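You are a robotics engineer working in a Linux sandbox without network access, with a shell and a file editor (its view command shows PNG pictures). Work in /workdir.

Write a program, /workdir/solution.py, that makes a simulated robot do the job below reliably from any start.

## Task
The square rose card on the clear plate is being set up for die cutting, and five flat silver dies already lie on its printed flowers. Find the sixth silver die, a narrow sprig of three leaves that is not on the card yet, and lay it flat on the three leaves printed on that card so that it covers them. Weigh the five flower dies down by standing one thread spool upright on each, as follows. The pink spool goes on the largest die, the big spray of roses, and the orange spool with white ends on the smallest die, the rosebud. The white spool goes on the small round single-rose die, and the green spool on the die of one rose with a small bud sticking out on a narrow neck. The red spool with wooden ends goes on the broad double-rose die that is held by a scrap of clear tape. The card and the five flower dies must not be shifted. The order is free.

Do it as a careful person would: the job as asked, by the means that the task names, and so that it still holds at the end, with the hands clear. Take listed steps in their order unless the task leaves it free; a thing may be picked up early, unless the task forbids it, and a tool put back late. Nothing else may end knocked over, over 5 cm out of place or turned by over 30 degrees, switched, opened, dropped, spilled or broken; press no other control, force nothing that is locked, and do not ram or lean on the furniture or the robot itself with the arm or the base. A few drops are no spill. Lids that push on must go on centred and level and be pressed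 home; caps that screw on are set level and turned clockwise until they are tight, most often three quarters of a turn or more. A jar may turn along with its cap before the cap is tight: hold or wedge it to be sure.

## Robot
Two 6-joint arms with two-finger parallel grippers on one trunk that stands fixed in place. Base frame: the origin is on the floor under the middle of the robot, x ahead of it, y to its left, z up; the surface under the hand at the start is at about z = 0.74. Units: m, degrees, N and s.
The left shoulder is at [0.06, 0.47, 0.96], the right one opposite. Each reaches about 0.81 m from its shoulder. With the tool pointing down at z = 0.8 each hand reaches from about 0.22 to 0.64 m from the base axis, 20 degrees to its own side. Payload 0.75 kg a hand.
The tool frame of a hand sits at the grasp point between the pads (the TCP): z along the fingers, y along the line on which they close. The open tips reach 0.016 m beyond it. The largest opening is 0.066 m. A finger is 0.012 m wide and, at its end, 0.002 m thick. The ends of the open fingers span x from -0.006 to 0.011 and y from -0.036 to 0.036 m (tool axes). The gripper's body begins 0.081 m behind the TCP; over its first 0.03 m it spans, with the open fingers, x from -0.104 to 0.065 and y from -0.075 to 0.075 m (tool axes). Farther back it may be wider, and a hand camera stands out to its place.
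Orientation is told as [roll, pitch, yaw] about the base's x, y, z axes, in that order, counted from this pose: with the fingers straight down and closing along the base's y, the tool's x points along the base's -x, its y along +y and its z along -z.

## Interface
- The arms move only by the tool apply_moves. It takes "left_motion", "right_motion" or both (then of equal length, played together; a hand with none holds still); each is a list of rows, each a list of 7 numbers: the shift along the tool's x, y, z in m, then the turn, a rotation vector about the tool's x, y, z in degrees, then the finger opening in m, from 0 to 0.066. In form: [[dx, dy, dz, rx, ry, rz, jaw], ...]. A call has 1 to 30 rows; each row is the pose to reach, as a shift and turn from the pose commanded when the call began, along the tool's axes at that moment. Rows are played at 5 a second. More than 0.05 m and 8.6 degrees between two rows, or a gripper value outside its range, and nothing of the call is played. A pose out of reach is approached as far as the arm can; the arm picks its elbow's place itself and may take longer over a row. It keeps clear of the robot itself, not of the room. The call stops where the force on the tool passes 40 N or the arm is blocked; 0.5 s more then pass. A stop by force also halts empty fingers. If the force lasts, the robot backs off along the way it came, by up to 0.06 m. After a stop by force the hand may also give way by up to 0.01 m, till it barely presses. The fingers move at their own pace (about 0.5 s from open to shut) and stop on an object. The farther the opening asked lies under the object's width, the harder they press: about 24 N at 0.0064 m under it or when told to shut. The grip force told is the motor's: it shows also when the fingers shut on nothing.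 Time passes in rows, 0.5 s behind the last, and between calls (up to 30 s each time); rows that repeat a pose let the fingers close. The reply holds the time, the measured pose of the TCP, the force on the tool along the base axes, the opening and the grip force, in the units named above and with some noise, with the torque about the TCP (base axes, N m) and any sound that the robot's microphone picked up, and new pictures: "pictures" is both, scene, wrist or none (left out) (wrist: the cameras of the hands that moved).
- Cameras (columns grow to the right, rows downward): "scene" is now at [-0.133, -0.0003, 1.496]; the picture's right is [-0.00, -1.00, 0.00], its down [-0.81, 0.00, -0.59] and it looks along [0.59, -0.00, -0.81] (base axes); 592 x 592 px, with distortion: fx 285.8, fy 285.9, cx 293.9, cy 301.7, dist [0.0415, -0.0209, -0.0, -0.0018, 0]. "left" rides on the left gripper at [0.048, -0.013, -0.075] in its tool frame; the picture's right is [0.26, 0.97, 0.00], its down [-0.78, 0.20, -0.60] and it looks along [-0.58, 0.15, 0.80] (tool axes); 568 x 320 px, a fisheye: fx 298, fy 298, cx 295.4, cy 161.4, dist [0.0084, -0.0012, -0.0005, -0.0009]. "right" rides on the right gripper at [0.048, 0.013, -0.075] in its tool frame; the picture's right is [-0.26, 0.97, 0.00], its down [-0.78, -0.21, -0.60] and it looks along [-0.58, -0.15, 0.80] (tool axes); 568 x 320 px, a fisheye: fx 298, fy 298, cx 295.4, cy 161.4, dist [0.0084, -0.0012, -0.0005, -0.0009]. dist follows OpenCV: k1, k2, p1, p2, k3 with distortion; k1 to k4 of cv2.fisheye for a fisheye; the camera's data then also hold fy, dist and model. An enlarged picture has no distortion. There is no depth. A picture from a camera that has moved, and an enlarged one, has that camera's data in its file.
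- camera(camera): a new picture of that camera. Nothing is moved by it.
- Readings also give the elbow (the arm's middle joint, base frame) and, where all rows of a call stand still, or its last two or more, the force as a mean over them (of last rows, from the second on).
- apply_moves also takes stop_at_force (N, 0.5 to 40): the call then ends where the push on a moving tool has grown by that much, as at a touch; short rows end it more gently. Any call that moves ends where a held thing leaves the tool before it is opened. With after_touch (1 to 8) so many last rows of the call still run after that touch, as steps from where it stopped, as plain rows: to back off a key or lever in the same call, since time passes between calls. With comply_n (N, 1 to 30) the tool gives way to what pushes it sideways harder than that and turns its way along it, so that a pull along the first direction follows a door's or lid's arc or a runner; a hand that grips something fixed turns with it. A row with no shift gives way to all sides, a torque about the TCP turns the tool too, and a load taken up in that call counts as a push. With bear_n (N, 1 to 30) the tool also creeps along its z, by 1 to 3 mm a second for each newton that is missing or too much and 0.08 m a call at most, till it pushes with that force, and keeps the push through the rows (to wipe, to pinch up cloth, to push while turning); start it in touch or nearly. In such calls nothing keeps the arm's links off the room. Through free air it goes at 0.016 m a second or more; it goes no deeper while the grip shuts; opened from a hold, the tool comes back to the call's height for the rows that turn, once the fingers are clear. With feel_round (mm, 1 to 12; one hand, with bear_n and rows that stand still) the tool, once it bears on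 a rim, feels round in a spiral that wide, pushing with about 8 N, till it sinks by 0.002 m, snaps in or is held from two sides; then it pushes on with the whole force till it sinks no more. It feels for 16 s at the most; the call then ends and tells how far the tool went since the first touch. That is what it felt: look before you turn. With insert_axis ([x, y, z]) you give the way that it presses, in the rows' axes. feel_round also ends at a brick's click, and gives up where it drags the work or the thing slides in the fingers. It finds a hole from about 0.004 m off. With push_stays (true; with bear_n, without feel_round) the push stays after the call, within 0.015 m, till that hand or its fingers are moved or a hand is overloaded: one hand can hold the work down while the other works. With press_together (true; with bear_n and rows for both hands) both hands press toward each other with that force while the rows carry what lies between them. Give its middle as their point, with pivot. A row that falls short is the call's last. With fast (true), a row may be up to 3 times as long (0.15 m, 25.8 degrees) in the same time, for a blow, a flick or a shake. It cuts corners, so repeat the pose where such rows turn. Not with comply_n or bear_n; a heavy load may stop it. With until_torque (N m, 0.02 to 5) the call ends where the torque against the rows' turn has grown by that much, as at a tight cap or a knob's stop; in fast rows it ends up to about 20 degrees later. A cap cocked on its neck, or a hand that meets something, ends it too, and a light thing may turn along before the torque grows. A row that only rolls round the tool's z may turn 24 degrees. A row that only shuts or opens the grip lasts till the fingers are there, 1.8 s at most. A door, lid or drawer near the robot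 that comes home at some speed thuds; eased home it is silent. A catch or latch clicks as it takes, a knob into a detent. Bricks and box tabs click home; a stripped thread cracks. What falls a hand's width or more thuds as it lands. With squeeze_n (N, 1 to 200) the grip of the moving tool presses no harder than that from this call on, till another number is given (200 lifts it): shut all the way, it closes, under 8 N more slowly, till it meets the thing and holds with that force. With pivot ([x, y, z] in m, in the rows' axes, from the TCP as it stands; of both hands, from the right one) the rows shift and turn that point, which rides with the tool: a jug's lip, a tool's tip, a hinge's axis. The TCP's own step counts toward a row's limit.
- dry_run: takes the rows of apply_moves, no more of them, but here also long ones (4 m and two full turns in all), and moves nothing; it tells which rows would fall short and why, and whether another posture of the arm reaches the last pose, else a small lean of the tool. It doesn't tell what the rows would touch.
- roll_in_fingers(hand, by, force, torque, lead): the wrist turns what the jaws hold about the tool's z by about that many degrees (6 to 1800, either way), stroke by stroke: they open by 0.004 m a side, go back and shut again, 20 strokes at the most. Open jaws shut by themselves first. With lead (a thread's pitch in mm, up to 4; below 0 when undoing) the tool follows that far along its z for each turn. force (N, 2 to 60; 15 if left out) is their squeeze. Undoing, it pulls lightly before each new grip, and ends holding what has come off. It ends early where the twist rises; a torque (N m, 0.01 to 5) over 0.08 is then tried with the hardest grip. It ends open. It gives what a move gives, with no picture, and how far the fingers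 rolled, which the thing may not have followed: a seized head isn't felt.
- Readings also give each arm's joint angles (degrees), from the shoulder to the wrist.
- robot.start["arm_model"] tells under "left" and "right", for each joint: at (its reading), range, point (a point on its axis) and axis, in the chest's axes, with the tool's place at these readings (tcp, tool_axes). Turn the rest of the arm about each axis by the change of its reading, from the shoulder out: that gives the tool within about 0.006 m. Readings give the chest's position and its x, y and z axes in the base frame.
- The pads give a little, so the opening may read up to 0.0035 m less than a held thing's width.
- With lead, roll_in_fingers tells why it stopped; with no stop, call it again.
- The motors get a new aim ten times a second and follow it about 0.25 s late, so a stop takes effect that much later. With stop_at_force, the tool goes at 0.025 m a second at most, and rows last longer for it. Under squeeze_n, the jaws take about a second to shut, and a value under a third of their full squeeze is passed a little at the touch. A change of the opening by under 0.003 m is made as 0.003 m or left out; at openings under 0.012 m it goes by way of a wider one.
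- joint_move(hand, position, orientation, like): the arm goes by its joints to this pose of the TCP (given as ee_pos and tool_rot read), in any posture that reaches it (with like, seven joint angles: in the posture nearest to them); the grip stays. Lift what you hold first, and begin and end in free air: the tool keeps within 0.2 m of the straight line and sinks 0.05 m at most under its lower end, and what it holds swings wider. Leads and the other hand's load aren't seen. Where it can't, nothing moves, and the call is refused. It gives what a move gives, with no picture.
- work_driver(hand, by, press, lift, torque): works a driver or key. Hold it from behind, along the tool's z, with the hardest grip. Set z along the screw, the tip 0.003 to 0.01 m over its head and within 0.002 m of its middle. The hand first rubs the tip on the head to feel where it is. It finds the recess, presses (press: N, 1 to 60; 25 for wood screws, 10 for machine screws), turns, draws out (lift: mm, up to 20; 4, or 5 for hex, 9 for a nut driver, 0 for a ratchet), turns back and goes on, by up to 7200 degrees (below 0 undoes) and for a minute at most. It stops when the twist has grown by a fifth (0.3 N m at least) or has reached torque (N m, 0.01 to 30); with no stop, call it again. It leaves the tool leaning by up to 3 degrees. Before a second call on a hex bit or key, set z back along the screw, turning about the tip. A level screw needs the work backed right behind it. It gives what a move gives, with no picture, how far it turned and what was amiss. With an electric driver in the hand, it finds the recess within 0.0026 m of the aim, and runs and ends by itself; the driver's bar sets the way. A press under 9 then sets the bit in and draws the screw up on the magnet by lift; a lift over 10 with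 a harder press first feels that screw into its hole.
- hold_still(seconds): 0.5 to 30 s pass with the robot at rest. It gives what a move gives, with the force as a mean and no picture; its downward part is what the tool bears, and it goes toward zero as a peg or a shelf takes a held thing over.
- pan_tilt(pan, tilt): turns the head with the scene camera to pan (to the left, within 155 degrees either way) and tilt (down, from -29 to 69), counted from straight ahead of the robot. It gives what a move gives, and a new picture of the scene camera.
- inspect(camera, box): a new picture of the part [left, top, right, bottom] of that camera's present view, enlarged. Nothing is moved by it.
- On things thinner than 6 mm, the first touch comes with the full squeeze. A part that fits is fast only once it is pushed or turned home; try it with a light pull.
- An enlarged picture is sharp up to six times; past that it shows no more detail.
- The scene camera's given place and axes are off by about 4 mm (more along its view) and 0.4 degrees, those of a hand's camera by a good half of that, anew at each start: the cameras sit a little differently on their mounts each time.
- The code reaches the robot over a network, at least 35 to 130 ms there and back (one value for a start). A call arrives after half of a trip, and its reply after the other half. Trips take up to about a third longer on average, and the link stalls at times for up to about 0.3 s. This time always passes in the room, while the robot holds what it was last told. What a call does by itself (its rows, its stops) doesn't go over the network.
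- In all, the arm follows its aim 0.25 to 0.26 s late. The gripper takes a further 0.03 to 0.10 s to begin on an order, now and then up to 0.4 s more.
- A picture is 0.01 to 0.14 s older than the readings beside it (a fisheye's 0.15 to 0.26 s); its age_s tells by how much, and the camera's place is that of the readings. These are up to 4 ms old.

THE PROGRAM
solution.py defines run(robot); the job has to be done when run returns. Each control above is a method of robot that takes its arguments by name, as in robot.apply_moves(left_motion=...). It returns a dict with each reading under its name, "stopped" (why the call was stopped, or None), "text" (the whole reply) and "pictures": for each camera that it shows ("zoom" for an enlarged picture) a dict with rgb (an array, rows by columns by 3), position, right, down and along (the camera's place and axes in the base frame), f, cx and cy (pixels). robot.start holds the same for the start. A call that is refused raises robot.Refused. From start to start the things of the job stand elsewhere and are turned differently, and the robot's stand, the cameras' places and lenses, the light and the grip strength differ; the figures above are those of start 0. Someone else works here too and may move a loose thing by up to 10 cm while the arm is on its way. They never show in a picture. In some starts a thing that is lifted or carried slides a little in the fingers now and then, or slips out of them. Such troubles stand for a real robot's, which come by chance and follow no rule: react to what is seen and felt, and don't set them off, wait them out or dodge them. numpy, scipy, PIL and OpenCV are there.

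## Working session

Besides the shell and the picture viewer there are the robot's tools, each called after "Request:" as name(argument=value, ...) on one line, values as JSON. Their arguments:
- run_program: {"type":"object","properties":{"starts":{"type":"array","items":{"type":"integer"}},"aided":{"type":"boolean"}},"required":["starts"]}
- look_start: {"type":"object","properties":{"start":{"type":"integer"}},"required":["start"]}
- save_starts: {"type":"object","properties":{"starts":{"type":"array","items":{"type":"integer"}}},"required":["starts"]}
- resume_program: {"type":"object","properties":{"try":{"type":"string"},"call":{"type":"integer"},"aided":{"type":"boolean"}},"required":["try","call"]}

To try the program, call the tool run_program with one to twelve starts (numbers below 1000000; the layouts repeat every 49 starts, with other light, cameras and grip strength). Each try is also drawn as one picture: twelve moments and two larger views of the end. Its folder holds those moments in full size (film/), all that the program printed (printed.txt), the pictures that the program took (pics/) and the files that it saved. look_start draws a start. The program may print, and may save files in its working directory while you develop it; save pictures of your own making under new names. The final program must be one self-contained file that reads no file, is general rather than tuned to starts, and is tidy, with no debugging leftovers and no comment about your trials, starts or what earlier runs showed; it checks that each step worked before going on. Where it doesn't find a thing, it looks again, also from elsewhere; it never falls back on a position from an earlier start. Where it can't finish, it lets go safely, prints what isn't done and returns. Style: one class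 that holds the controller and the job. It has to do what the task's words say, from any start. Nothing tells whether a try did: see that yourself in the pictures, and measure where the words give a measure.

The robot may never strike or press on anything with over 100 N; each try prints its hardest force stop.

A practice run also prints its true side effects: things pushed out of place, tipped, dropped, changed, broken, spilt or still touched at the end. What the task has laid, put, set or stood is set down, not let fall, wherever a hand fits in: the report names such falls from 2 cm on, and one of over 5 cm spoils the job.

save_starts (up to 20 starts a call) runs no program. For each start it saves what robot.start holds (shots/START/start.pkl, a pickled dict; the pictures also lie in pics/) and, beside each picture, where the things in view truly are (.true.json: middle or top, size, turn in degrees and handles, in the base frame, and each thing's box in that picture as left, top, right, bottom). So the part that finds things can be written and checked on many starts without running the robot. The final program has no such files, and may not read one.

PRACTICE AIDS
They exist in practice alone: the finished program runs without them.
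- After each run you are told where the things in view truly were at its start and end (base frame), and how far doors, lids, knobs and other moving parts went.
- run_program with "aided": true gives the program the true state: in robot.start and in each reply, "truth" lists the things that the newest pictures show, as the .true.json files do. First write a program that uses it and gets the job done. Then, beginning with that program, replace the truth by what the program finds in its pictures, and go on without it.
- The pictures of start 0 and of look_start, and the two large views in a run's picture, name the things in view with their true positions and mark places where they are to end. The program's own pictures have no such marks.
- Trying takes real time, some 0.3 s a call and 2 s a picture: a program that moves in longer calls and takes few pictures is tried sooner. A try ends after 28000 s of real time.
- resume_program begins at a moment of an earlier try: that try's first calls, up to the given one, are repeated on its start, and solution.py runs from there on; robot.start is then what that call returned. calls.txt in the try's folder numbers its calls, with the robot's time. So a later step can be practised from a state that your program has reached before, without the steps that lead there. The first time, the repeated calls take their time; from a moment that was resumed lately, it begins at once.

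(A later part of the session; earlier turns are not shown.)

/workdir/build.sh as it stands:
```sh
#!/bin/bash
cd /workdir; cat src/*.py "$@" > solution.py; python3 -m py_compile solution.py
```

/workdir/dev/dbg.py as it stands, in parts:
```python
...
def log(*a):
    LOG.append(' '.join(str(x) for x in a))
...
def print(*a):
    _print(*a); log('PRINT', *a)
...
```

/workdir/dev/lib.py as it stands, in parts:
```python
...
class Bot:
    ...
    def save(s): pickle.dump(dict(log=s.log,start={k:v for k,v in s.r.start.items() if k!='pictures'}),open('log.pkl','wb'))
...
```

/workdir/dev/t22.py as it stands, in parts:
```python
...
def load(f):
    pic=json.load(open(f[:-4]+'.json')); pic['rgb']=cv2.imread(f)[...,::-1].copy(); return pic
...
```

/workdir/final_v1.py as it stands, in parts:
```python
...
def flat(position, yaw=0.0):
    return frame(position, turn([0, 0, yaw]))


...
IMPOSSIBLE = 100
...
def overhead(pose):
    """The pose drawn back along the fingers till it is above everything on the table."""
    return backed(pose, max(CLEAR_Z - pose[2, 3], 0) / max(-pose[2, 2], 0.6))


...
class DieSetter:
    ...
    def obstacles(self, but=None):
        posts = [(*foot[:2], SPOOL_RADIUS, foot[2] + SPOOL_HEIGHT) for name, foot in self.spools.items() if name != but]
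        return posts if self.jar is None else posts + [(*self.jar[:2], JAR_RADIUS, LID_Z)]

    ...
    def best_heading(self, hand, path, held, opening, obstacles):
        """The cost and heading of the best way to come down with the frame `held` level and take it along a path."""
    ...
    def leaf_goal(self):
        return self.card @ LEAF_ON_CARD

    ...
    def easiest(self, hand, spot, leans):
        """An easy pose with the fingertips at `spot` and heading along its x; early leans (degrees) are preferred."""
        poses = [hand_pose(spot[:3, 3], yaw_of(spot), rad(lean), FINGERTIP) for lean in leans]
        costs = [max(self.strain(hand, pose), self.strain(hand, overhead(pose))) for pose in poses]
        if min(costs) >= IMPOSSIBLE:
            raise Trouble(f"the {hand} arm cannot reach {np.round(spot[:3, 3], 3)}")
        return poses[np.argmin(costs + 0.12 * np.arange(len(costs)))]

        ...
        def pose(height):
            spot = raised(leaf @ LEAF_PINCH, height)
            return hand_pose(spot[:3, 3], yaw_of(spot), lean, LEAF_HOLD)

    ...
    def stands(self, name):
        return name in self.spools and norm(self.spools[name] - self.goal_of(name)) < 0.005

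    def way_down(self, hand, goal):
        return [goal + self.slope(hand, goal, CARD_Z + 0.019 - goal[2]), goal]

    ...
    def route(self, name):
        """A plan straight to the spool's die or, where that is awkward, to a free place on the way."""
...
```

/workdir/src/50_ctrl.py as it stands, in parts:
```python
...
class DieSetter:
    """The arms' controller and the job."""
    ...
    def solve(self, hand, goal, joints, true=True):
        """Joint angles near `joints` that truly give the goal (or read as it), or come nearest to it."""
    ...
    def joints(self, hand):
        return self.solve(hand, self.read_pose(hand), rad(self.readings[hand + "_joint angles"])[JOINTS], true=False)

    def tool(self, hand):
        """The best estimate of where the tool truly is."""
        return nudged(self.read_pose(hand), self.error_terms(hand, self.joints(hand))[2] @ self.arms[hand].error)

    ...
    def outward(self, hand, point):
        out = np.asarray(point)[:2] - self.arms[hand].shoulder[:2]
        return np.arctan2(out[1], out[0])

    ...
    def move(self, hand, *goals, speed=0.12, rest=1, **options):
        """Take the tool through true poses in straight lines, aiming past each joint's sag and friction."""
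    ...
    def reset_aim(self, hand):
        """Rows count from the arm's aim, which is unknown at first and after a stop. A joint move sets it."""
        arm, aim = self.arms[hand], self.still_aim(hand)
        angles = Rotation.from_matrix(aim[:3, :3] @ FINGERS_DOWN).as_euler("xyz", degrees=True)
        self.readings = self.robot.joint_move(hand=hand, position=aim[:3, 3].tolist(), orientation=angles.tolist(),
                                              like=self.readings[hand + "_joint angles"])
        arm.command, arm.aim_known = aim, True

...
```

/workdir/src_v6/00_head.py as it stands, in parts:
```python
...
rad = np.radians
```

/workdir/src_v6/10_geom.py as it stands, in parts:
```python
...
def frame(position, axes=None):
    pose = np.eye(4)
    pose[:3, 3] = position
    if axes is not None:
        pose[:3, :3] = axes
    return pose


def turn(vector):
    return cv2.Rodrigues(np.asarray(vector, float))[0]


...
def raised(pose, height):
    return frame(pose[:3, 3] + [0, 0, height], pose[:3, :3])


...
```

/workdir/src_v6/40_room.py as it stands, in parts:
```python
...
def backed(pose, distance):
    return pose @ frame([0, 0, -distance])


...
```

Request:
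run_program(starts=[237], aided=true)

```text
start 237: the program ran to its end; ended at 261 s after 190 calls; force stops 0; side effects: none; picture: runs/064_start237/film.png
truly, at the start (base frame, m): leaf trio die middle [0.521, -0.251, 0.837], turned -90.0 degrees; leaves printed on the pink topper top [0.525, -0.056, 0.746], turned -92.0 degrees; thread spool middle [0.373, 0.201, 0.762], turned 174.0 degrees; rose spray die middle [0.47, 0.021, 0.746], turned -92.0 degrees; thread spool middle [0.334, -0.113, 0.762], turned -78.0 degrees; rose and bud die middle [0.444, -0.038, 0.746], turned -92.0 degrees; thread spool middle [0.307, 0.07, 0.762], turned 166.0 degrees; double rose die middle [0.528, 0.043, 0.746], turned -92.0 degrees; thread spool middle [0.446, 0.232, 0.762], turned -149.0 degrees; single rose die middle [0.54, -0.014, 0.746], turned -92.0 degrees; thread spool middle [0.297, -0.002, 0.762], turned 79.0 degrees; rosebud die middle [0.492, -0.048, 0.746], turned -92.0 degrees; brown non-stick liner middle [0.474, 0.034, 0.74], turned -90.0 degrees; scored cutting plate middle [0.468, 0.001, 0.744], turned -91.0 degrees; bead jar lid middle [0.52, -0.25, 0.829], turned -90.0 degrees; pink rose topper card middle [0.489, 0.001, 0.746], turned -92.0 degrees
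truly, at the end (base frame, m): leaf trio die middle [0.525, -0.057, 0.746], turned -93.0 degrees; leaves printed on the pink topper top [0.525, -0.056, 0.746], turned -92.0 degrees; thread spool middle [0.467, 0.022, 0.768], turned -163.0 degrees; rose spray die middle [0.47, 0.021, 0.746], turned -92.0 degrees; thread spool middle [0.443, -0.042, 0.768], turned -103.0 degrees; rose and bud die middle [0.444, -0.038, 0.746], turned -92.0 degrees; thread spool middle [0.528, 0.043, 0.768], turned -157.0 degrees; double rose die middle [0.528, 0.043, 0.746], turned -92.0 degrees; thread spool middle [0.539, -0.014, 0.768], turned -103.0 degrees; single rose die middle [0.54, -0.014, 0.746], turned -92.0 degrees; thread spool middle [0.492, -0.044, 0.768], turned 41.0 degrees; rosebud die middle [0.492, -0.048, 0.746], turned -92.0 degrees; frosted plastic shim middle [0.341, 0.424, 0.74], turned -52.0 degrees; bead jar lid middle [0.52, -0.25, 0.829], turned -90.0 degrees; bead jar middle [0.52, -0.25, 0.786], turned -90.0 degrees; clear grid ruler middle [0.585, 0.374, 0.741], turned 23.0 degrees
truly, parts that move: lamp switch turns from -9 (shut) to 9 (open) degrees: 9 at the start, 9 to 9 on the way, 9 at the end
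```

```bash
cd /workdir && cat > solution.py <<'EOF'
def run(robot):
    s = robot.start
    print(s.get('text'))
    r = robot.camera(camera='scene')
    r = robot.inspect(camera='scene', box=[200, 200, 380, 380])
    r = robot.camera(camera='left')
    print([ (t['name'], t.get('centre')) for t in r.get('truth', []) if 'spool' in t['name'] or 'die' in t['name']])
EOF
python3 - <<'EOF'
from PIL import Image
import glob,json
d='/workdir/runs/063_start237/pics/'
import os
fs=[f for f in sorted(os.listdir(d)) if f.endswith('png') and 112<=int(f[:3])<=135]
print(fs)
W=Image.new('RGB',(568*3,320*3))
for i,f in enumerate(fs[:9]):
    im=Image.open(d+f).convert('RGB'); im.thumbnail((568,320)); W.paste(im,(568*(i%3),320*(i//3)))
W.save('/workdir/m.png')
EOF
```

```text
['113_zoom.png', '122_left.png', '125_zoom.png', '126_zoom.png', '128_left.png', '130_left.png', '133_left.png']
```

Request:
resume_program(try="063_start237", call=127, aided=true)

```text
start 237: the program ran to its end; ended at 181 s after 3 calls; force stops 1, the hardest at 40 N; side effects: none; picture: runs/065_start237/film.png
truly, at the start (base frame, m): leaf trio die middle [0.521, -0.251, 0.837], turned -90.0 degrees; leaves printed on the pink topper top [0.525, -0.056, 0.746], turned -92.0 degrees; thread spool middle [0.373, 0.201, 0.762], turned 174.0 degrees; rose spray die middle [0.47, 0.021, 0.746], turned -92.0 degrees; thread spool middle [0.334, -0.113, 0.762], turned -78.0 degrees; rose and bud die middle [0.444, -0.038, 0.746], turned -92.0 degrees; thread spool middle [0.307, 0.07, 0.762], turned 166.0 degrees; double rose die middle [0.528, 0.043, 0.746], turned -92.0 degrees; thread spool middle [0.446, 0.232, 0.762], turned -149.0 degrees; single rose die middle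 [0.54, -0.014, 0.746], turned -92.0 degrees; thread spool middle [0.297, -0.002, 0.762], turned 79.0 degrees; rosebud die middle [0.492, -0.048, 0.746], turned -92.0 degrees; brown non-stick liner middle [0.474, 0.034, 0.74], turned -90.0 degrees; scored cutting plate middle [0.468, 0.001, 0.744], turned -91.0 degrees; bead jar lid middle [0.52, -0.25, 0.829], turned -90.0 degrees; pink rose topper card middle [0.489, 0.001, 0.746], turned -92.0 degrees
truly, at the end (base frame, m): leaf trio die middle [0.524, -0.055, 0.746], turned -93.0 degrees; leaves printed on the pink topper top [0.525, -0.056, 0.746], turned -92.0 degrees; thread spool middle [0.373, 0.201, 0.762], turned 174.0 degrees; rose spray die middle [0.47, 0.021, 0.746], turned -92.0 degrees; thread spool middle [0.334, -0.113, 0.762], turned -78.0 degrees; rose and bud die middle [0.444, -0.038, 0.746], turned -92.0 degrees; thread spool middle [0.529, 0.046, 0.768], turned -158.0 degrees; double rose die middle [0.528, 0.043, 0.746], turned -92.0 degrees; thread spool middle [0.54, -0.012, 0.768], turned -120.0 degrees; single rose die middle [0.54, -0.014, 0.746], turned -92.0 degrees; thread spool middle [0.297, -0.002, 0.762], turned 79.0 degrees; rosebud die middle [0.492, -0.048, 0.746], turned -92.0 degrees; low-tack tape piece middle [0.545, 0.059, 0.746], turned -90.0 degrees; pink silicone mat middle [0.508, 0.012, 0.741], turned -90.0 degrees; brown non-stick liner middle [0.474, 0.034, 0.74], turned -90.0 degrees; pink rose topper card middle [0.489, 0.001, 0.746], turned -92.0 degrees
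truly, parts that move: lamp switch turns from -9 (shut) to 9 (open) degrees: 9 at the start, 9 to 9 on the way, 9 at the end
t: 180.7
left_ee_pos: [0.5177, 0.0494, 0.8365]
left_tool_rot: [3.5, -9.7, -45.7]
left_wrist_force: [-20.8, 19.9, -0.5]
left_moment: [0.25, 0.22, 0.01]
left_opening: 0.038
left_grasp_force: 0.0
left_joint angles: [43.6, 59.5, 0.0, 35.7, -3.3, 75.0, -1.3]
left_elbow: [0.269, 0.271, 1.0611]
right_ee_pos: [0.317, -0.3716, 1.001]
right_tool_rot: [-4.3, -1.7, 30.6]
right_wrist_force: [0.6, -0.8, 0.0]
right_moment: [0.02, 0.02, 0.01]
right_opening: 0.066
right_grasp_force: 0.0
right_joint angles: [23.9, -16.0, 0.0, 118.5, -4.2, 75.4, -5.7]
right_elbow: [0.0371, -0.4799, 1.2651]
left joints allow a turn about the tool's z of: [170.0, -170.0]
chest position: [-0.0001, -0.0, 0.9601]
chest axes: [[1.0, 0.0, -0.0001], [0.0, 1.0, 0.0], [0.0001, 0.0, 1.0]]
head pan, tilt: [1.4, 53.5]
stops so far: 1, the hardest at 40 N
stopped in row 3 (left hand): the force on the tool passed its limit at 40 N (the readings are from after the stop); the commanded pose is now the measured one
[('leaf trio die', [0.524, -0.055, 0.746]), ('thread spool', [0.373, 0.201, 0.762]), ('rose spray die', [0.47, 0.021, 0.746]), ('thread spool', [0.334, -0.113, 0.762]), ('rose and bud die', [0.444, -0.038, 0.746]), ('thread spool', [0.529, 0.046, 0.768]), ('double rose die', [0.528, 0.043, 0.746]), ('thread spool', [0.54, -0.012, 0.768]), ('single rose die', [0.54, -0.014, 0.746]), ('thread spool', [0.297, -0.002, 0.762]), ('rosebud die', [0.492, -0.048, 0.746])]
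```

View /workdir/m.png

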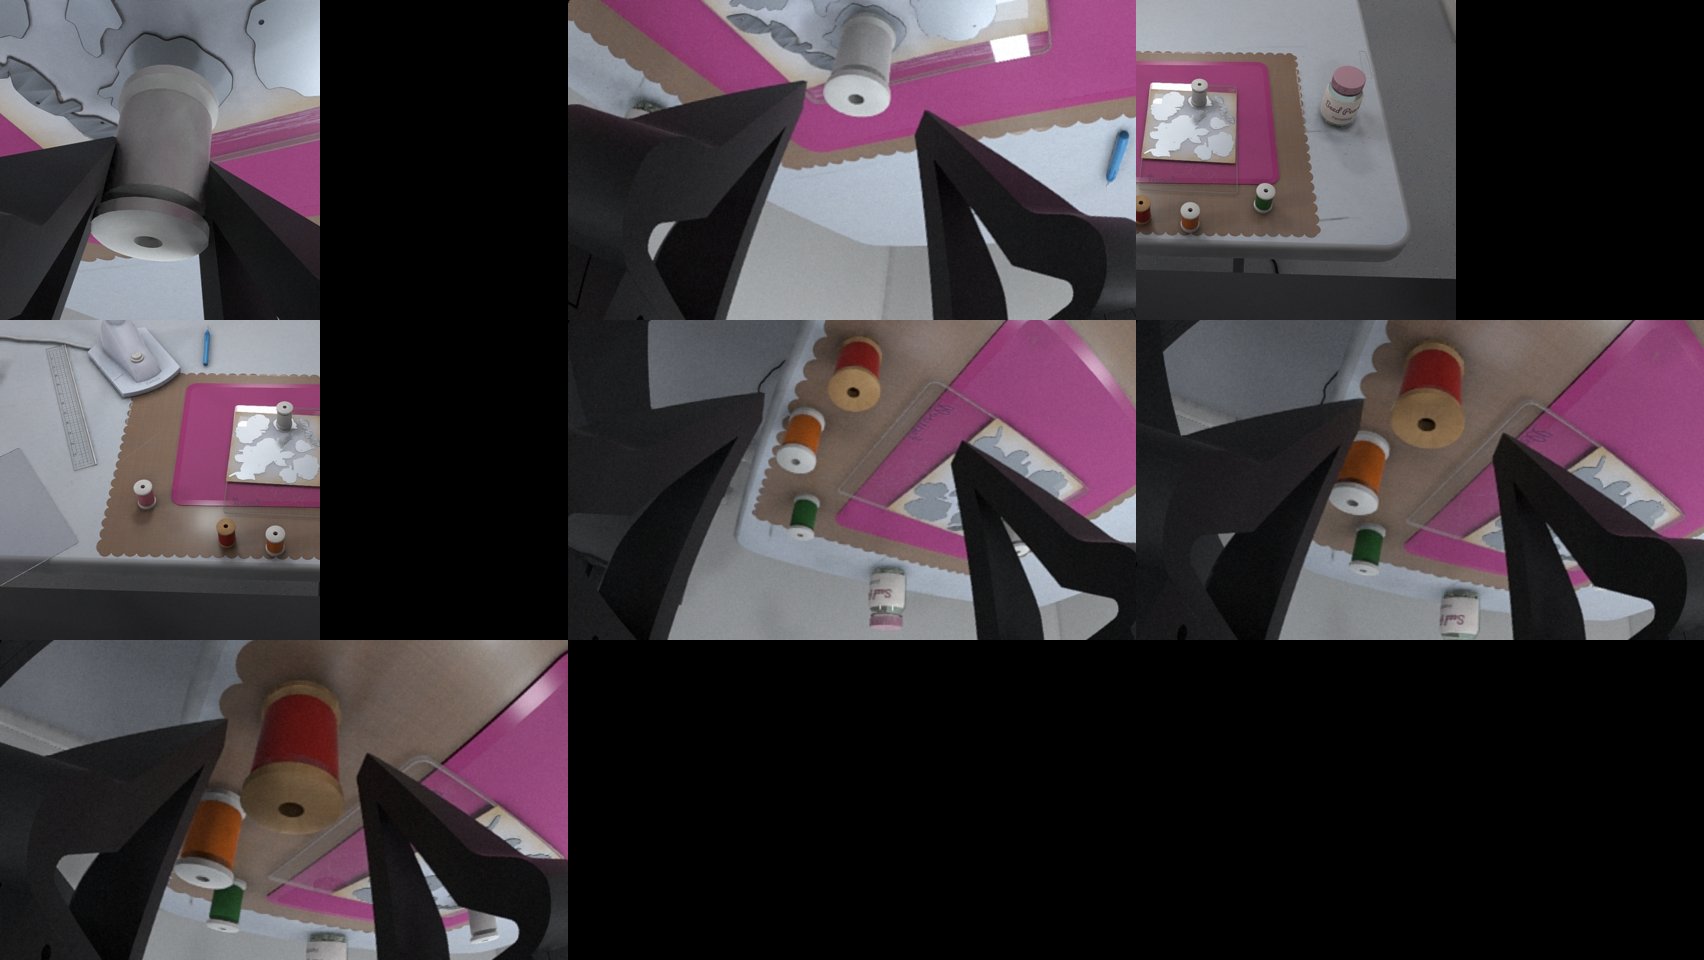

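```bash
cd /workdir && python3 - <<'EOF'
from PIL import Image
import os
d='/workdir/runs/065_start237/pics/'
fs=[f for f in sorted(os.listdir(d)) if f.endswith('png')][-3:]
print(fs)
W=Image.new('RGB',(1750,592)); x=0
for f in fs:
    im=Image.open(d+f).convert('RGB'); W.paste(im,(x,0)); x+=im.size[0]
W.save('/workdir/m.png')
EOF
grep -h "ease_in" runs/0[45]*/log.txt runs/064*/log.txt | grep -o "elbow [0-9]*" | awk '{print $2}' | sort -n | uniq -c | head -24 | tr '\n' ';'; grep ease_in runs/064*/log.txt
```

```text
['154_scene.png', '155_zoom.png', '156_left.png']
      1 35;      1 38;      1 39;      1 41;      2 42;      2 43;      1 44;      1 45;      3 46;      8 47;      3 48;      5 49;      4 50;      4 51;      4 52;      5 53;      6 54;      8 55;      1 56;      6 57;      4 58;      5 59;      8 60;      7 61;  ease_in c86 t123 miss [ 0.8  1.2 -0.6] elbow 44
  ease_in c111 t156 miss [ 0.2 -0.8  0.4] elbow 43
  ease_in c136 t190 miss [-1.1 -0.5 -0. ] elbow 64
  ease_in c161 t222 miss [-0.4  1.1 -0. ] elbow 54
  ease_in c185 t253 miss [-0.4  0.3  0.1] elbow 69
```

View /workdir/m.png

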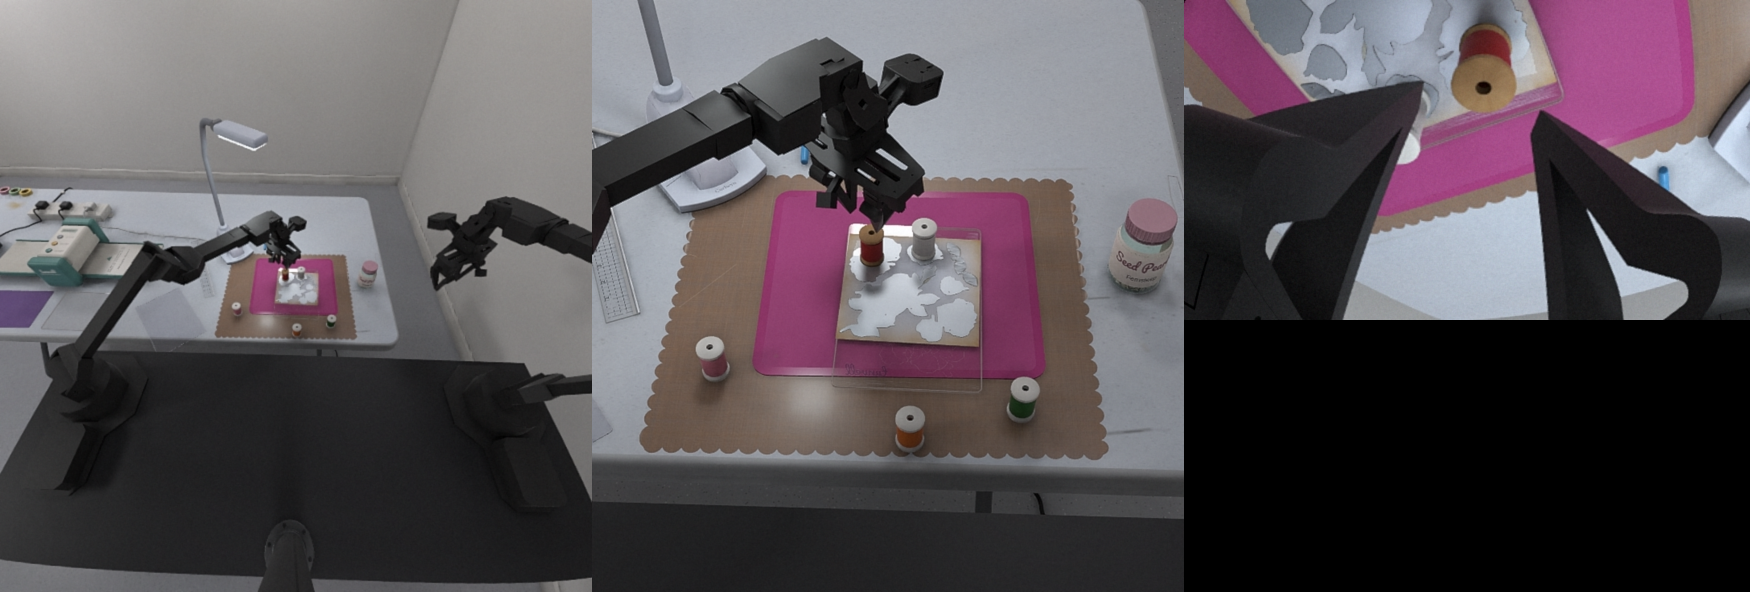

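```bash
cd /workdir && cat > dev/x12.py <<'EOF'

def _run(robot):
    J = DieSetter(robot); hand = 'left'; J.arms[hand].opening = 0.038
    J.reset_aim(hand)
    base = raised(J.tool(hand), 0.03)
    out = np.array([*turn([0, 0, J.outward(hand, base[:3, 3])])[:2, 0], 0])
    for ext in (0, 0.005):
        P = frame(ext * out) @ base
        for name, G in (('up', backed(P, 0.06)), ('in', frame(-0.1 * out) @ backed(P, 0.04))):
            for speed in (0.18, 0.12, 0.07, 0.035):
                try:
                    if not J.arms[hand].aim_known: J.reset_aim(hand)
                    J.move(hand, frame(0.002 * out) @ backed(P, -0.012), speed=0.04); J.move(hand, P, speed=0.02)
                    F0 = norm(J.readings[hand + '_wrist_force']); e = np.degrees(J.joints(hand)[2])
                except Trouble as t:
                    log('RES setup', ext, name, speed, str(t)[:60]); continue
                try:
                    J.move(hand, G, speed=speed); ok = 'ok'
                except Trouble as t:
                    ok = str(t)[25:45]
                log('RES', ext, name, speed, 'elbow %.1f F0 %.0f' % (e, F0), ok, 'F %.0f' % norm(J.readings[hand + '_wrist_force']), 'elbow %.1f' % np.degrees(J.joints(hand)[2]))
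                if ok == 'ok': break
EOF
./build.sh dev/dbg.py dev/x12.py
```

```text
(no output)
```

Request:
resume_program(try="063_start237", call=126, aided=true)

```text
start 237: the program ran to its end; ended at 228 s after 34 calls; force stops 8, the hardest at 40 N; side effects: none; picture: runs/066_start237/film.png
truly, at the start (base frame, m): leaf trio die middle [0.521, -0.251, 0.837], turned -90.0 degrees; leaves printed on the pink topper top [0.525, -0.056, 0.746], turned -92.0 degrees; thread spool middle [0.373, 0.201, 0.762], turned 174.0 degrees; rose spray die middle [0.47, 0.021, 0.746], turned -92.0 degrees; thread spool middle [0.334, -0.113, 0.762], turned -78.0 degrees; rose and bud die middle [0.444, -0.038, 0.746], turned -92.0 degrees; thread spool middle [0.307, 0.07, 0.762], turned 166.0 degrees; double rose die middle [0.528, 0.043, 0.746], turned -92.0 degrees; thread spool middle [0.446, 0.232, 0.762], turned -149.0 degrees; single rose die middle [0.54, -0.014, 0.746], turned -92.0 degrees; thread spool middle [0.297, -0.002, 0.762], turned 79.0 degrees; rosebud die middle [0.492, -0.048, 0.746], turned -92.0 degrees; brown non-stick liner middle [0.474, 0.034, 0.74], turned -90.0 degrees; scored cutting plate middle [0.468, 0.001, 0.744], turned -91.0 degrees; bead jar lid middle [0.52, -0.25, 0.829], turned -90.0 degrees; pink rose topper card middle [0.489, 0.001, 0.746], turned -92.0 degrees
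truly, at the end (base frame, m): leaf trio die middle [0.524, -0.055, 0.746], turned -93.0 degrees; leaves printed on the pink topper top [0.525, -0.056, 0.746], turned -92.0 degrees; thread spool middle [0.373, 0.201, 0.762], turned 174.0 degrees; rose spray die middle [0.47, 0.021, 0.746], turned -92.0 degrees; thread spool middle [0.334, -0.113, 0.762], turned -78.0 degrees; rose and bud die middle [0.444, -0.038, 0.746], turned -92.0 degrees; thread spool middle [0.529, 0.046, 0.768], turned -158.0 degrees; double rose die middle [0.528, 0.043, 0.746], turned -92.0 degrees; thread spool middle [0.54, -0.012, 0.768], turned -120.0 degrees; single rose die middle [0.54, -0.014, 0.746], turned -92.0 degrees; thread spool middle [0.297, -0.002, 0.762], turned 79.0 degrees; rosebud die middle [0.492, -0.048, 0.746], turned -92.0 degrees; brown non-stick liner middle [0.474, 0.034, 0.74], turned -90.0 degrees; low-tack tape piece middle [0.545, 0.059, 0.746], turned -90.0 degrees; scored cutting plate middle [0.468, 0.001, 0.744], turned -91.0 degrees; pink rose topper card middle [0.489, 0.001, 0.746], turned -92.0 degrees
truly, parts that move: lamp switch turns from -9 (shut) to 9 (open) degrees: 9 at the start, 9 to 9 on the way, 9 at the end
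```

```bash
cd /workdir && grep RES $(ls -d runs/* | tail -1)/log.txt
```

```text
RES setup 0 up 0.18 the left arm was stopped: stopped in row 4 (left hand): the 
RES setup 0 up 0.12 the left arm was stopped: stopped in row 6 (left hand): the 
RES setup 0 up 0.07 the left arm was stopped: stopped in row 6 (left hand): the 
RES setup 0 up 0.035 the left arm was stopped: stopped in row 7 (left hand): the 
RES setup 0 in 0.18 the left arm was stopped: stopped in row 3 (left hand): the 
RES setup 0 in 0.12 the left arm was stopped: stopped in row 7 (left hand): the 
RES setup 0 in 0.07 the left arm was stopped: stopped in row 7 (left hand): the 
RES setup 0 in 0.035 the left arm was stopped: stopped in row 7 (left hand): the 
RES 0.005 up 0.18 elbow 23.2 F0 36 ok F 8 elbow 22.2
RES 0.005 in 0.18 elbow 24.0 F0 33 ok F 24 elbow 78.3
```

```bash
cd /workdir && cat > dev/x12.py <<'EOF'

def _run(robot):
    J = DieSetter(robot); hand = 'left'; J.arms[hand].opening = 0.038
    log('RES', robot.start[hand + '_joint angles'], robot.start[hand + '_ee_pos'], robot.start[hand + '_wrist_force'], robot.start[hand + '_tool_rot'])
    J.reset_aim(hand)
    T = raised(J.tool(hand), 0.02)
    out = np.array([*turn([0, 0, J.outward(hand, T[:3, 3])])[:2, 0], 0])
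    def at(elbow):
        best = min((frame(d * out) @ T for d in np.arange(-0.06, 0.02, 0.001)), key=lambda P: abs(J.solve(hand, P, J.joints(hand))[2] - rad(elbow)))
        return best
    for elbow in (44, 38, 33, 29):
        P = at(elbow)
        for name, G in (('in', frame(-0.1 * out) @ backed(P, 0.04)), ('up', frame(-0.01 * out) @ backed(P, 0.06))):
            for speed in (0.18, 0.12, 0.07, 0.035):
                try:
                    if not J.arms[hand].aim_known: J.reset_aim(hand)
                    J.move(hand, backed(P, -0.012), speed=0.04); J.move(hand, P, speed=0.02)
                    F0 = norm(J.readings[hand + '_wrist_force']); e = np.degrees(J.joints(hand)[2])
                except Trouble as t:
                    log('RES setup', elbow, name, speed, str(t)[25:45]); continue
                try:
                    J.move(hand, G, speed=speed); ok = 'ok'
                except Trouble as t:
                    ok = str(t)[25:45]
                log('RES', elbow, name, speed, 'elbow %.1f F0 %.0f' % (e, F0), ok, 'F %.0f' % norm(J.readings[hand + '_wrist_force']), 'elbow %.1f' % np.degrees(J.joints(hand)[2]))
                if ok == 'ok': break
EOF
./build.sh dev/dbg.py dev/x12.py
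```

```text
(no output)
```

Request:
resume_program(try="063_start237", call=126, aided=true)

```text
start 237: the program ran to its end; ended at 258 s after 38 calls; force stops 3, the hardest at 40 N; side effects: none; picture: runs/067_start237/film.png
truly, at the start (base frame, m): leaf trio die middle [0.521, -0.251, 0.837], turned -90.0 degrees; leaves printed on the pink topper top [0.525, -0.056, 0.746], turned -92.0 degrees; thread spool middle [0.373, 0.201, 0.762], turned 174.0 degrees; rose spray die middle [0.47, 0.021, 0.746], turned -92.0 degrees; thread spool middle [0.334, -0.113, 0.762], turned -78.0 degrees; rose and bud die middle [0.444, -0.038, 0.746], turned -92.0 degrees; thread spool middle [0.307, 0.07, 0.762], turned 166.0 degrees; double rose die middle [0.528, 0.043, 0.746], turned -92.0 degrees; thread spool middle [0.446, 0.232, 0.762], turned -149.0 degrees; single rose die middle [0.54, -0.014, 0.746], turned -92.0 degrees; thread spool middle [0.297, -0.002, 0.762], turned 79.0 degrees; rosebud die middle [0.492, -0.048, 0.746], turned -92.0 degrees; brown non-stick liner middle [0.474, 0.034, 0.74], turned -90.0 degrees; scored cutting plate middle [0.468, 0.001, 0.744], turned -91.0 degrees; bead jar lid middle [0.52, -0.25, 0.829], turned -90.0 degrees; pink rose topper card middle [0.489, 0.001, 0.746], turned -92.0 degrees
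truly, at the end (base frame, m): leaf trio die middle [0.524, -0.055, 0.746], turned -93.0 degrees; leaves printed on the pink topper top [0.525, -0.056, 0.746], turned -92.0 degrees; thread spool middle [0.373, 0.201, 0.762], turned 174.0 degrees; rose spray die middle [0.47, 0.021, 0.746], turned -92.0 degrees; thread spool middle [0.334, -0.113, 0.762], turned -78.0 degrees; rose and bud die middle [0.444, -0.038, 0.746], turned -92.0 degrees; thread spool middle [0.529, 0.046, 0.768], turned -158.0 degrees; double rose die middle [0.528, 0.043, 0.746], turned -92.0 degrees; thread spool middle [0.54, -0.012, 0.768], turned -120.0 degrees; single rose die middle [0.54, -0.014, 0.746], turned -92.0 degrees; thread spool middle [0.297, -0.002, 0.762], turned 79.0 degrees; rosebud die middle [0.492, -0.048, 0.746], turned -92.0 degrees; low-tack tape piece middle [0.545, 0.059, 0.746], turned -90.0 degrees; brown non-stick liner middle [0.474, 0.034, 0.74], turned -90.0 degrees; pink silicone mat middle [0.508, 0.012, 0.741], turned -90.0 degrees; pink rose topper card middle [0.489, 0.001, 0.746], turned -92.0 degrees
```

```bash
cd /workdir && grep RES $(ls -d runs/* | tail -1)/log.txt
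```

```text
RES [43.5, 60.7, 0.0, 35.2, -3.3, 73.9, -1.3] [0.5205, 0.0478, 0.8279] [28.0, -25.1, -4.4] [3.6, -10.2, -45.8]
RES 44 in 0.18 elbow 43.4 F0 16 ok F 23 elbow 84.7
RES 44 up 0.18 elbow 43.7 F0 35 ok F 33 elbow 48.7
RES 38 in 0.18 elbow 38.9 F0 10 ok F 23 elbow 81.9
RES 38 up 0.18 elbow 37.5 F0 34 ok F 35 elbow 44.5
RES 33 in 0.18 elbow 31.5 F0 13 ok F 23 elbow 80.9
RES 33 up 0.18 elbow 33.0 F0 13  stopped in row 3 (l F 34 elbow 35.2
RES setup 33 up 0.12  stopped in row 5 (l
RES 33 up 0.07 elbow 33.1 F0 13 ok F 30 elbow 40.0
RES 29 in 0.18 elbow 29.6 F0 28 ok F 24 elbow 79.9
RES setup 29 up 0.18  stopped in row 3 (l
RES 29 up 0.12 elbow 27.4 F0 18 ok F 21 elbow 38.5
```

```bash
cd /workdir && ls shots | wc -l && ls shots/0 shots/0/pics | head -20 && python3 - <<'EOF'
import json,glob
f=glob.glob('/workdir/shots/0/pics/*scene*.true.json')[0]
j=json.load(open(f)); 
t=j if isinstance(j,list) else j.get('things',j)
print(type(t)); 
for x in (t if isinstance(t,list) else [])[:12]: print({k:x[k] for k in x if k in('name','centre','yaw','top')})
EOF
ls dev
```

```text
49
shots/0:
pics
start.pkl

shots/0/pics:
000_left.json
000_left.png
000_left.true.json
000_right.json
000_right.png
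000_right.true.json
000_scene.json
000_scene.png
000_scene.true.json
<class 'list'>
{'name': 'leaf trio die', 'centre': [0.521, -0.251, 0.837], 'yaw': -90.0}
{'name': 'leaves printed on the pink topper', 'top': [0.525, -0.056, 0.746], 'yaw': -92.0}
{'name': 'thread spool', 'centre': [0.334, 0.247, 0.762], 'yaw': 1.0}
{'name': 'rose spray die', 'centre': [0.47, 0.021, 0.746], 'yaw': -92.0}
{'name': 'thread spool', 'centre': [0.329, -0.163, 0.762], 'yaw': -43.0}
{'name': 'rose and bud die', 'centre': [0.444, -0.038, 0.746], 'yaw': -92.0}
{'name': 'thread spool', 'centre': [0.329, 0.17, 0.762], 'yaw': 46.0}
{'name': 'double rose die', 'centre': [0.528, 0.043, 0.746], 'yaw': -92.0}
{'name': 'thread spool', 'centre': [0.403, 0.25, 0.762], 'yaw': 99.0}
{'name': 'single rose die', 'centre': [0.54, -0.014, 0.746], 'yaw': -92.0}
{'name': 'thread spool', 'centre': [0.296, -0.067, 0.762], 'yaw': 156.0}
{'name': 'rosebud die', 'centre': [0.492, -0.048, 0.746], 'yaw': -92.0}
all.py
cand.py
cand2.py
cand3.py
cardmap.py
cardmap2.py
cardmap3.py
cards.npy
dbg.py
drift.py
e1.py
e2.py
e3.py
e4.py
e5.py
e6.py
e7.py
edge.py
fin.py
finger.pkl
leaf.npy
leaf0.npy
leaf2.npy
leafviews.pkl
lib.py
mont.py
obs.pkl
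ov.py
pairs.py
polys.pkl
r.sh
ridge.py
show.py
slide.py
slide2.py
slide3.py
sum.py
t1.py
t10.py
t11.py
t12.py
t13.py
t14.py
t15.py
t16.py
t17.py
t18.py
t19.py
t2.py
t20.py
t21.py
t22.py
t3.py
t4.py
t5.py
t6.py
t7.py
t8.py
t9.py
vis.py
x1.py
x10.py
x11.py
x12.py
x2.py
x3.py
x4.py
x5.py
x6.py
x7.py
x8.py
x9.py
```

```bash
cd /workdir && cat > dev/plans.py <<'EOF'
import sys, json, pickle, importlib.util, numpy as np, types
spec = importlib.util.spec_from_file_location('S', sys.argv[1]); S = importlib.util.module_from_spec(spec); spec.loader.exec_module(S)
def elbow(J, hand, pose):
    span = S.norm(pose[:3, 3] - S.WRIST_TO_TCP * pose[:3, 2] - J.arms[hand].shoulder)
    return np.degrees(2 * np.arccos(min(span / 0.606, 1)))
rows = []; relays = 0
for k in range(49):
    start = pickle.load(open(f'/workdir/shots/{k}/start.pkl', 'rb')); T = json.load(open(f'/workdir/shots/{k}/pics/000_scene.true.json'))
    J = S.DieSetter(types.SimpleNamespace(start=start))
    sp = [t['centre'] for t in T if t['name'] == 'thread spool']; d = [t['centre'] for t in T if t['name'] == 'rose spray die'][0]
    if len(sp) < 5: continue
    J.card = S.flat([d[0] + 0.019, d[1] - 0.020, S.CARD_Z], S.rad(-92)); J.jar = np.array([d[0] + 0.05, d[1] - 0.271, S.LID_Z])
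    J.spools = {n: np.array([*c[:2], S.TABLE_Z]) for n, c in zip(('pink', 'green', 'red', 'white', 'orange'), sp)}
    out = []
    try:
        lay = J.easiest('right', J.leaf_goal() @ S.LEAF_PINCH, range(22, 40, 2)); e = min(elbow(J, 'right', lay), elbow(J, 'right', S.overhead(lay)))
        out.append('leaf l%.0f e%.0f' % (np.degrees(np.arccos(-lay[2, 2])), e)); rows.append(e)
    except S.Trouble as t: out.append('leaf IMPOSSIBLE')
    for n in S.SPOOLS:
        for _ in range(3):
            try: p = J.route(n)
            except S.Trouble as t: out.append(n + ' IMPOSSIBLE'); break
            _, h = J.best_heading(p.hand, J.way_down(p.hand, p.goal), p.held, S.OFF_SPOOL, J.obstacles(n))
            P = S.flat(p.goal, h) @ S.inv(p.held); Q = S.flat(J.spools[n], p.heading) @ S.inv(p.held)
            e = min(elbow(J, p.hand, x) for x in (P, S.overhead(P), Q, S.overhead(Q))); rows.append(e)
            J.spools[n] = p.goal
            out.append('%s%s l%.0f e%.0f c%.0f' % (n[0], p.hand[0].upper(), np.degrees(np.arccos(-p.held[2, 2])), e, p.cost))
            if J.stands(n): break
            relays += 1
    if min(rows[-len(out):]) < float(sys.argv[2]) or any('IMP' in o for o in out): print(k, np.round(J.card[:2, 3], 2), ' | '.join(out))
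print('relays', relays, 'elbow', np.round(np.sort(rows)[:30]))
EOF
time python3 dev/plans.py final_v1.py 42
```

```text
Traceback (most recent call last):
  File "/workdir/dev/plans.py", line 10, in <module>
    sp = [t['centre'] for t in T if t['name'] == 'thread spool']; d = [t['centre'] for t in T if t['name'] == 'rose spray die'][0]
                                    ~^^^^^^^^
TypeError: string indices must be integers, not 'str'

real	0m0.740s
user	0m0.737s
sys	0m0.131s
```

```bash
cd /workdir && sed -i "s|000_scene.true.json'))|000_scene.true.json')); T = T if isinstance(T, list) else T['things']|" dev/plans.py && time python3 dev/plans.py final_v1.py 42
```

```text
0 [0.49 0.  ] leaf IMPOSSIBLE | wL l26 e37 c6 | rR l34 e35 c7 | oL l18 e51 c1 | pL l22 e45 c5 | gR l22 e39 c6
1 [ 0.49 -0.05] leaf l22 e27 | wL l10 e87 c2 | wR l30 e39 c5 | rR l22 e39 c3 | oR l10 e54 c2 | pL l30 e40 c7 | gR l14 e45 c3
2 [0.44 0.  ] leaf IMPOSSIBLE | wL l18 e38 c4 | rR l18 e47 c4 | oL l14 e58 c2 | pL l14 e47 c4 | gL l18 e52 c3
3 [0.49 0.05] leaf IMPOSSIBLE | wL l18 e42 c2 | rR l30 e38 c6 | oL l14 e61 c1 | pL l14 e47 c3 | gL l22 e44 c2
4 [ 0.44 -0.05] leaf l22 e41 | wL l30 e38 c6 | rR l14 e60 c2 | oL l22 e45 c3 | pR l22 e51 c5 | gR l10 e53 c3
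5 [0.49 0.  ] leaf IMPOSSIBLE | wL l26 e37 c5 | rR l30 e40 c5 | oL l18 e51 c1 | pL l22 e45 c5 | gR l22 e39 c6
6 [0.49 0.  ] leaf IMPOSSIBLE | wL l26 e37 c5 | rR l22 e43 c3 | oL l18 e51 c1 | pL l22 e45 c4 | gL l26 e38 c3
7 [0.44 0.  ] leaf IMPOSSIBLE | wL l18 e38 c4 | rR l30 e41 c5 | oL l14 e58 c1 | pL l14 e47 c4 | gL l18 e54 c2
8 [0.54 0.05] leaf IMPOSSIBLE | wL l26 e39 c6 | rR l38 e31 c13 | oL l18 e53 c1 | pL l22 e41 c5 | gL l18 e53 c1
9 [0.49 0.  ] leaf IMPOSSIBLE | wL l26 e37 c5 | rR l22 e43 c3 | oL l18 e51 c1 | pL l22 e45 c4 | gL l30 e35 c6
10 [0.49 0.  ] leaf IMPOSSIBLE | wL l26 e37 c6 | rR l22 e43 c3 | oL l18 e51 c1 | pL l22 e45 c5 | gR l22 e39 c6
11 [0.44 0.05] leaf IMPOSSIBLE | wL l10 e44 c3 | rL l22 e46 c6 | oL l14 e72 c3 | pL l14 e62 c5 | gL l14 e59 c2
12 [0.49 0.  ] leaf IMPOSSIBLE | wL l26 e37 c5 | rR l22 e43 c3 | oL l18 e51 c1 | pL l22 e45 c4 | gL l18 e56 c1
13 [0.44 0.  ] leaf IMPOSSIBLE | wL l18 e38 c4 | rR l22 e46 c3 | oL l14 e58 c1 | pL l18 e54 c5 | gL l18 e50 c2
14 [0.49 0.05] leaf IMPOSSIBLE | wL l18 e42 c3 | rR l30 e37 c6 | oL l14 e61 c1 | pL l14 e46 c3 | gL l18 e49 c2
15 [ 0.54 -0.05] leaf IMPOSSIBLE | wL l14 e76 c1 | wR l30 e35 c5 | rR l22 e39 c3 | oR l14 e44 c3 | pL l10 e87 c1 | pR l34 e42 c6 | gR l22 e43 c5
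16 [0.49 0.  ] leaf IMPOSSIBLE | wL l26 e37 c5 | rR l26 e42 c3 | oL l18 e51 c1 | pL l22 e45 c4 | gL l30 e41 c4
17 [0.49 0.05] leaf IMPOSSIBLE | wL l18 e42 c3 | rR l30 e39 c5 | oL l14 e61 c1 | pL l14 e47 c3 | gL l18 e57 c1
18 [0.49 0.  ] leaf IMPOSSIBLE | wL l26 e37 c5 | rR l26 e44 c3 | oL l22 e53 c1 | pL l22 e45 c5 | gR l22 e39 c5
19 [ 0.44 -0.05] leaf l22 e41 | wL l30 e38 c6 | rR l18 e53 c4 | oL l18 e46 c2 | pL l22 e43 c4 | gR l10 e52 c3
20 [0.44 0.  ] leaf IMPOSSIBLE | wL l18 e38 c4 | rR l18 e50 c4 | oL l14 e58 c1 | pL l14 e47 c3 | gL l14 e55 c2
21 [0.54 0.05] leaf IMPOSSIBLE | wL l26 e39 c5 | rR l38 e32 c12 | oL l18 e53 c1 | pL l22 e41 c5 | gL l18 e63 c1
22 [0.49 0.  ] leaf IMPOSSIBLE | wL l26 e37 c5 | rR l22 e43 c3 | oL l18 e51 c1 | pL l22 e45 c4 | gR l22 e39 c6
23 [0.44 0.  ] leaf IMPOSSIBLE | wL l22 e45 c4 | rR l18 e48 c3 | oL l14 e58 c1 | pL l14 e47 c3 | gR l18 e46 c5
24 [0.49 0.  ] leaf IMPOSSIBLE | wL l26 e37 c6 | rR l22 e43 c3 | oL l18 e49 c1 | pL l22 e45 c5 | gR l22 e39 c6
25 [ 0.54 -0.05] leaf IMPOSSIBLE | wL l14 e79 c1 | wR l38 e31 c15 | rR l26 e46 c3 | oR l14 e44 c3 | pR l38 e32 c9 | gR l18 e35 c5
26 [0.49 0.05] leaf IMPOSSIBLE | wL l18 e42 c3 | rR l30 e39 c6 | oL l14 e61 c1 | pL l14 e47 c3 | gL l30 e35 c6
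27 [0.44 0.  ] leaf IMPOSSIBLE | wL l18 e38 c4 | rR l26 e41 c4 | oL l18 e58 c2 | pL l14 e47 c4 | gR l14 e40 c4
28 [ 0.54 -0.05] leaf IMPOSSIBLE | wL l10 e68 c1 | wR l34 e30 c9 | rR l22 e39 c3 | oR l14 e44 c3 | pR l30 e42 c5 | gR l18 e35 c5
29 [0.49 0.05] leaf IMPOSSIBLE | wL l18 e42 c4 | rR l30 e39 c6 | oL l18 e55 c1 | pL l14 e47 c4 | gL l22 e36 c3
30 [0.54 0.05] leaf IMPOSSIBLE | wL l26 e39 c4 | rL l34 e29 c14 | oL l18 e53 c1 | pL l22 e41 c5 | gL l26 e40 c3
31 [0.49 0.  ] leaf IMPOSSIBLE | wL l26 e37 c5 | rR l22 e43 c3 | oL l18 e51 c1 | pL l22 e45 c5 | gR l22 e39 c6
32 [0.49 0.  ] leaf IMPOSSIBLE | wL l26 e37 c5 | rR l22 e43 c3 | oL l18 e51 c1 | pL l22 e45 c5 | gR l22 e39 c5
33 [0.49 0.  ] leaf IMPOSSIBLE | wL l26 e37 c5 | rR l22 e43 c3 | oL l18 e51 c1 | pL l22 e45 c5 | gR l22 e39 c6
34 [0.54 0.05] leaf IMPOSSIBLE | wL l26 e39 c4 | rR l38 e31 c12 | oL l18 e53 c1 | pL l22 e41 c5 | gL l26 e35 c4
35 [ 0.49 -0.05] leaf l22 e26 | wL l10 e91 c2 | wR l26 e36 c4 | rR l18 e52 c2 | oR l10 e54 c2 | pR l22 e45 c3 | gR l14 e45 c4
36 [0.44 0.  ] leaf IMPOSSIBLE | wL l22 e45 c4 | rL l26 e36 c8 | oL l18 e63 c2 | pL l14 e47 c3 | gL l22 e46 c4
37 [0.44 0.05] leaf IMPOSSIBLE | wL l10 e44 c2 | rL l18 e44 c6 | oL l14 e69 c2 | pL l14 e62 c4 | gL l22 e38 c3
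38 [0.49 0.05] leaf IMPOSSIBLE | wL l18 e42 c4 | rR l30 e39 c6 | oL l14 e61 c1 | pL l14 e47 c3 | gL l14 e59 c1
39 [0.44 0.  ] leaf IMPOSSIBLE | wL l18 e38 c3 | rR l22 e51 c4 | oL l18 e49 c2 | pL l14 e47 c4 | gR l14 e40 c4
40 [0.49 0.  ] leaf IMPOSSIBLE | wR l30 e35 c5 | rR l22 e43 c3 | oL l18 e51 c1 | pL l22 e45 c5 | gR l22 e40 c6
41 [0.49 0.  ] leaf IMPOSSIBLE | wL l26 e37 c5 | rR l22 e43 c3 | oL l18 e51 c1 | pL l22 e45 c4 | gL l22 e41 c2
42 [0.44 0.  ] leaf IMPOSSIBLE | wL l18 e38 c4 | rR l18 e52 c3 | oL l18 e63 c2 | pL l18 e54 c5 | gL l18 e45 c2
43 [ 0.49 -0.05] leaf l22 e27 | wL l38 e36 c10 | rR l18 e52 c2 | oR l10 e54 c2 | pR l22 e45 c3 | gR l14 e45 c3
44 [0.49 0.05] leaf IMPOSSIBLE | wL l18 e42 c3 | rR l30 e39 c6 | oL l14 e61 c1 | pL l14 e47 c4 | gL l22 e38 c3
45 [0.49 0.05] leaf IMPOSSIBLE | wL l18 e42 c3 | rL l22 e32 c8 | oL l14 e61 c1 | pL l14 e46 c3 | gL l18 e52 c1
46 [0.54 0.05] leaf IMPOSSIBLE | wL l26 e39 c5 | rR l38 e32 c12 | oL l18 e53 c1 | pL l22 e41 c5 | gL l26 e44 c3
47 [ 0.49 -0.05] leaf l22 e26 | wL l38 e36 c10 | rR l18 e52 c2 | oR l10 e54 c2 | pR l34 e37 c6 | gL l22 e43 c2
48 [0.49 0.  ] leaf IMPOSSIBLE | wL l26 e37 c5 | rR l26 e42 c4 | oL l18 e51 c1 | pL l22 e45 c4 | gR l22 e39 c6
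relays 6 elbow [26. 26. 27. 27. 29. 30. 31. 31. 31. 32. 32. 32. 32. 35. 35. 35. 35. 35.
 35. 35. 35. 36. 36. 36. 36. 36. 37. 37. 37. 37.]
real	3m3.306s
user	2m59.373s
sys	0m0.134s
```

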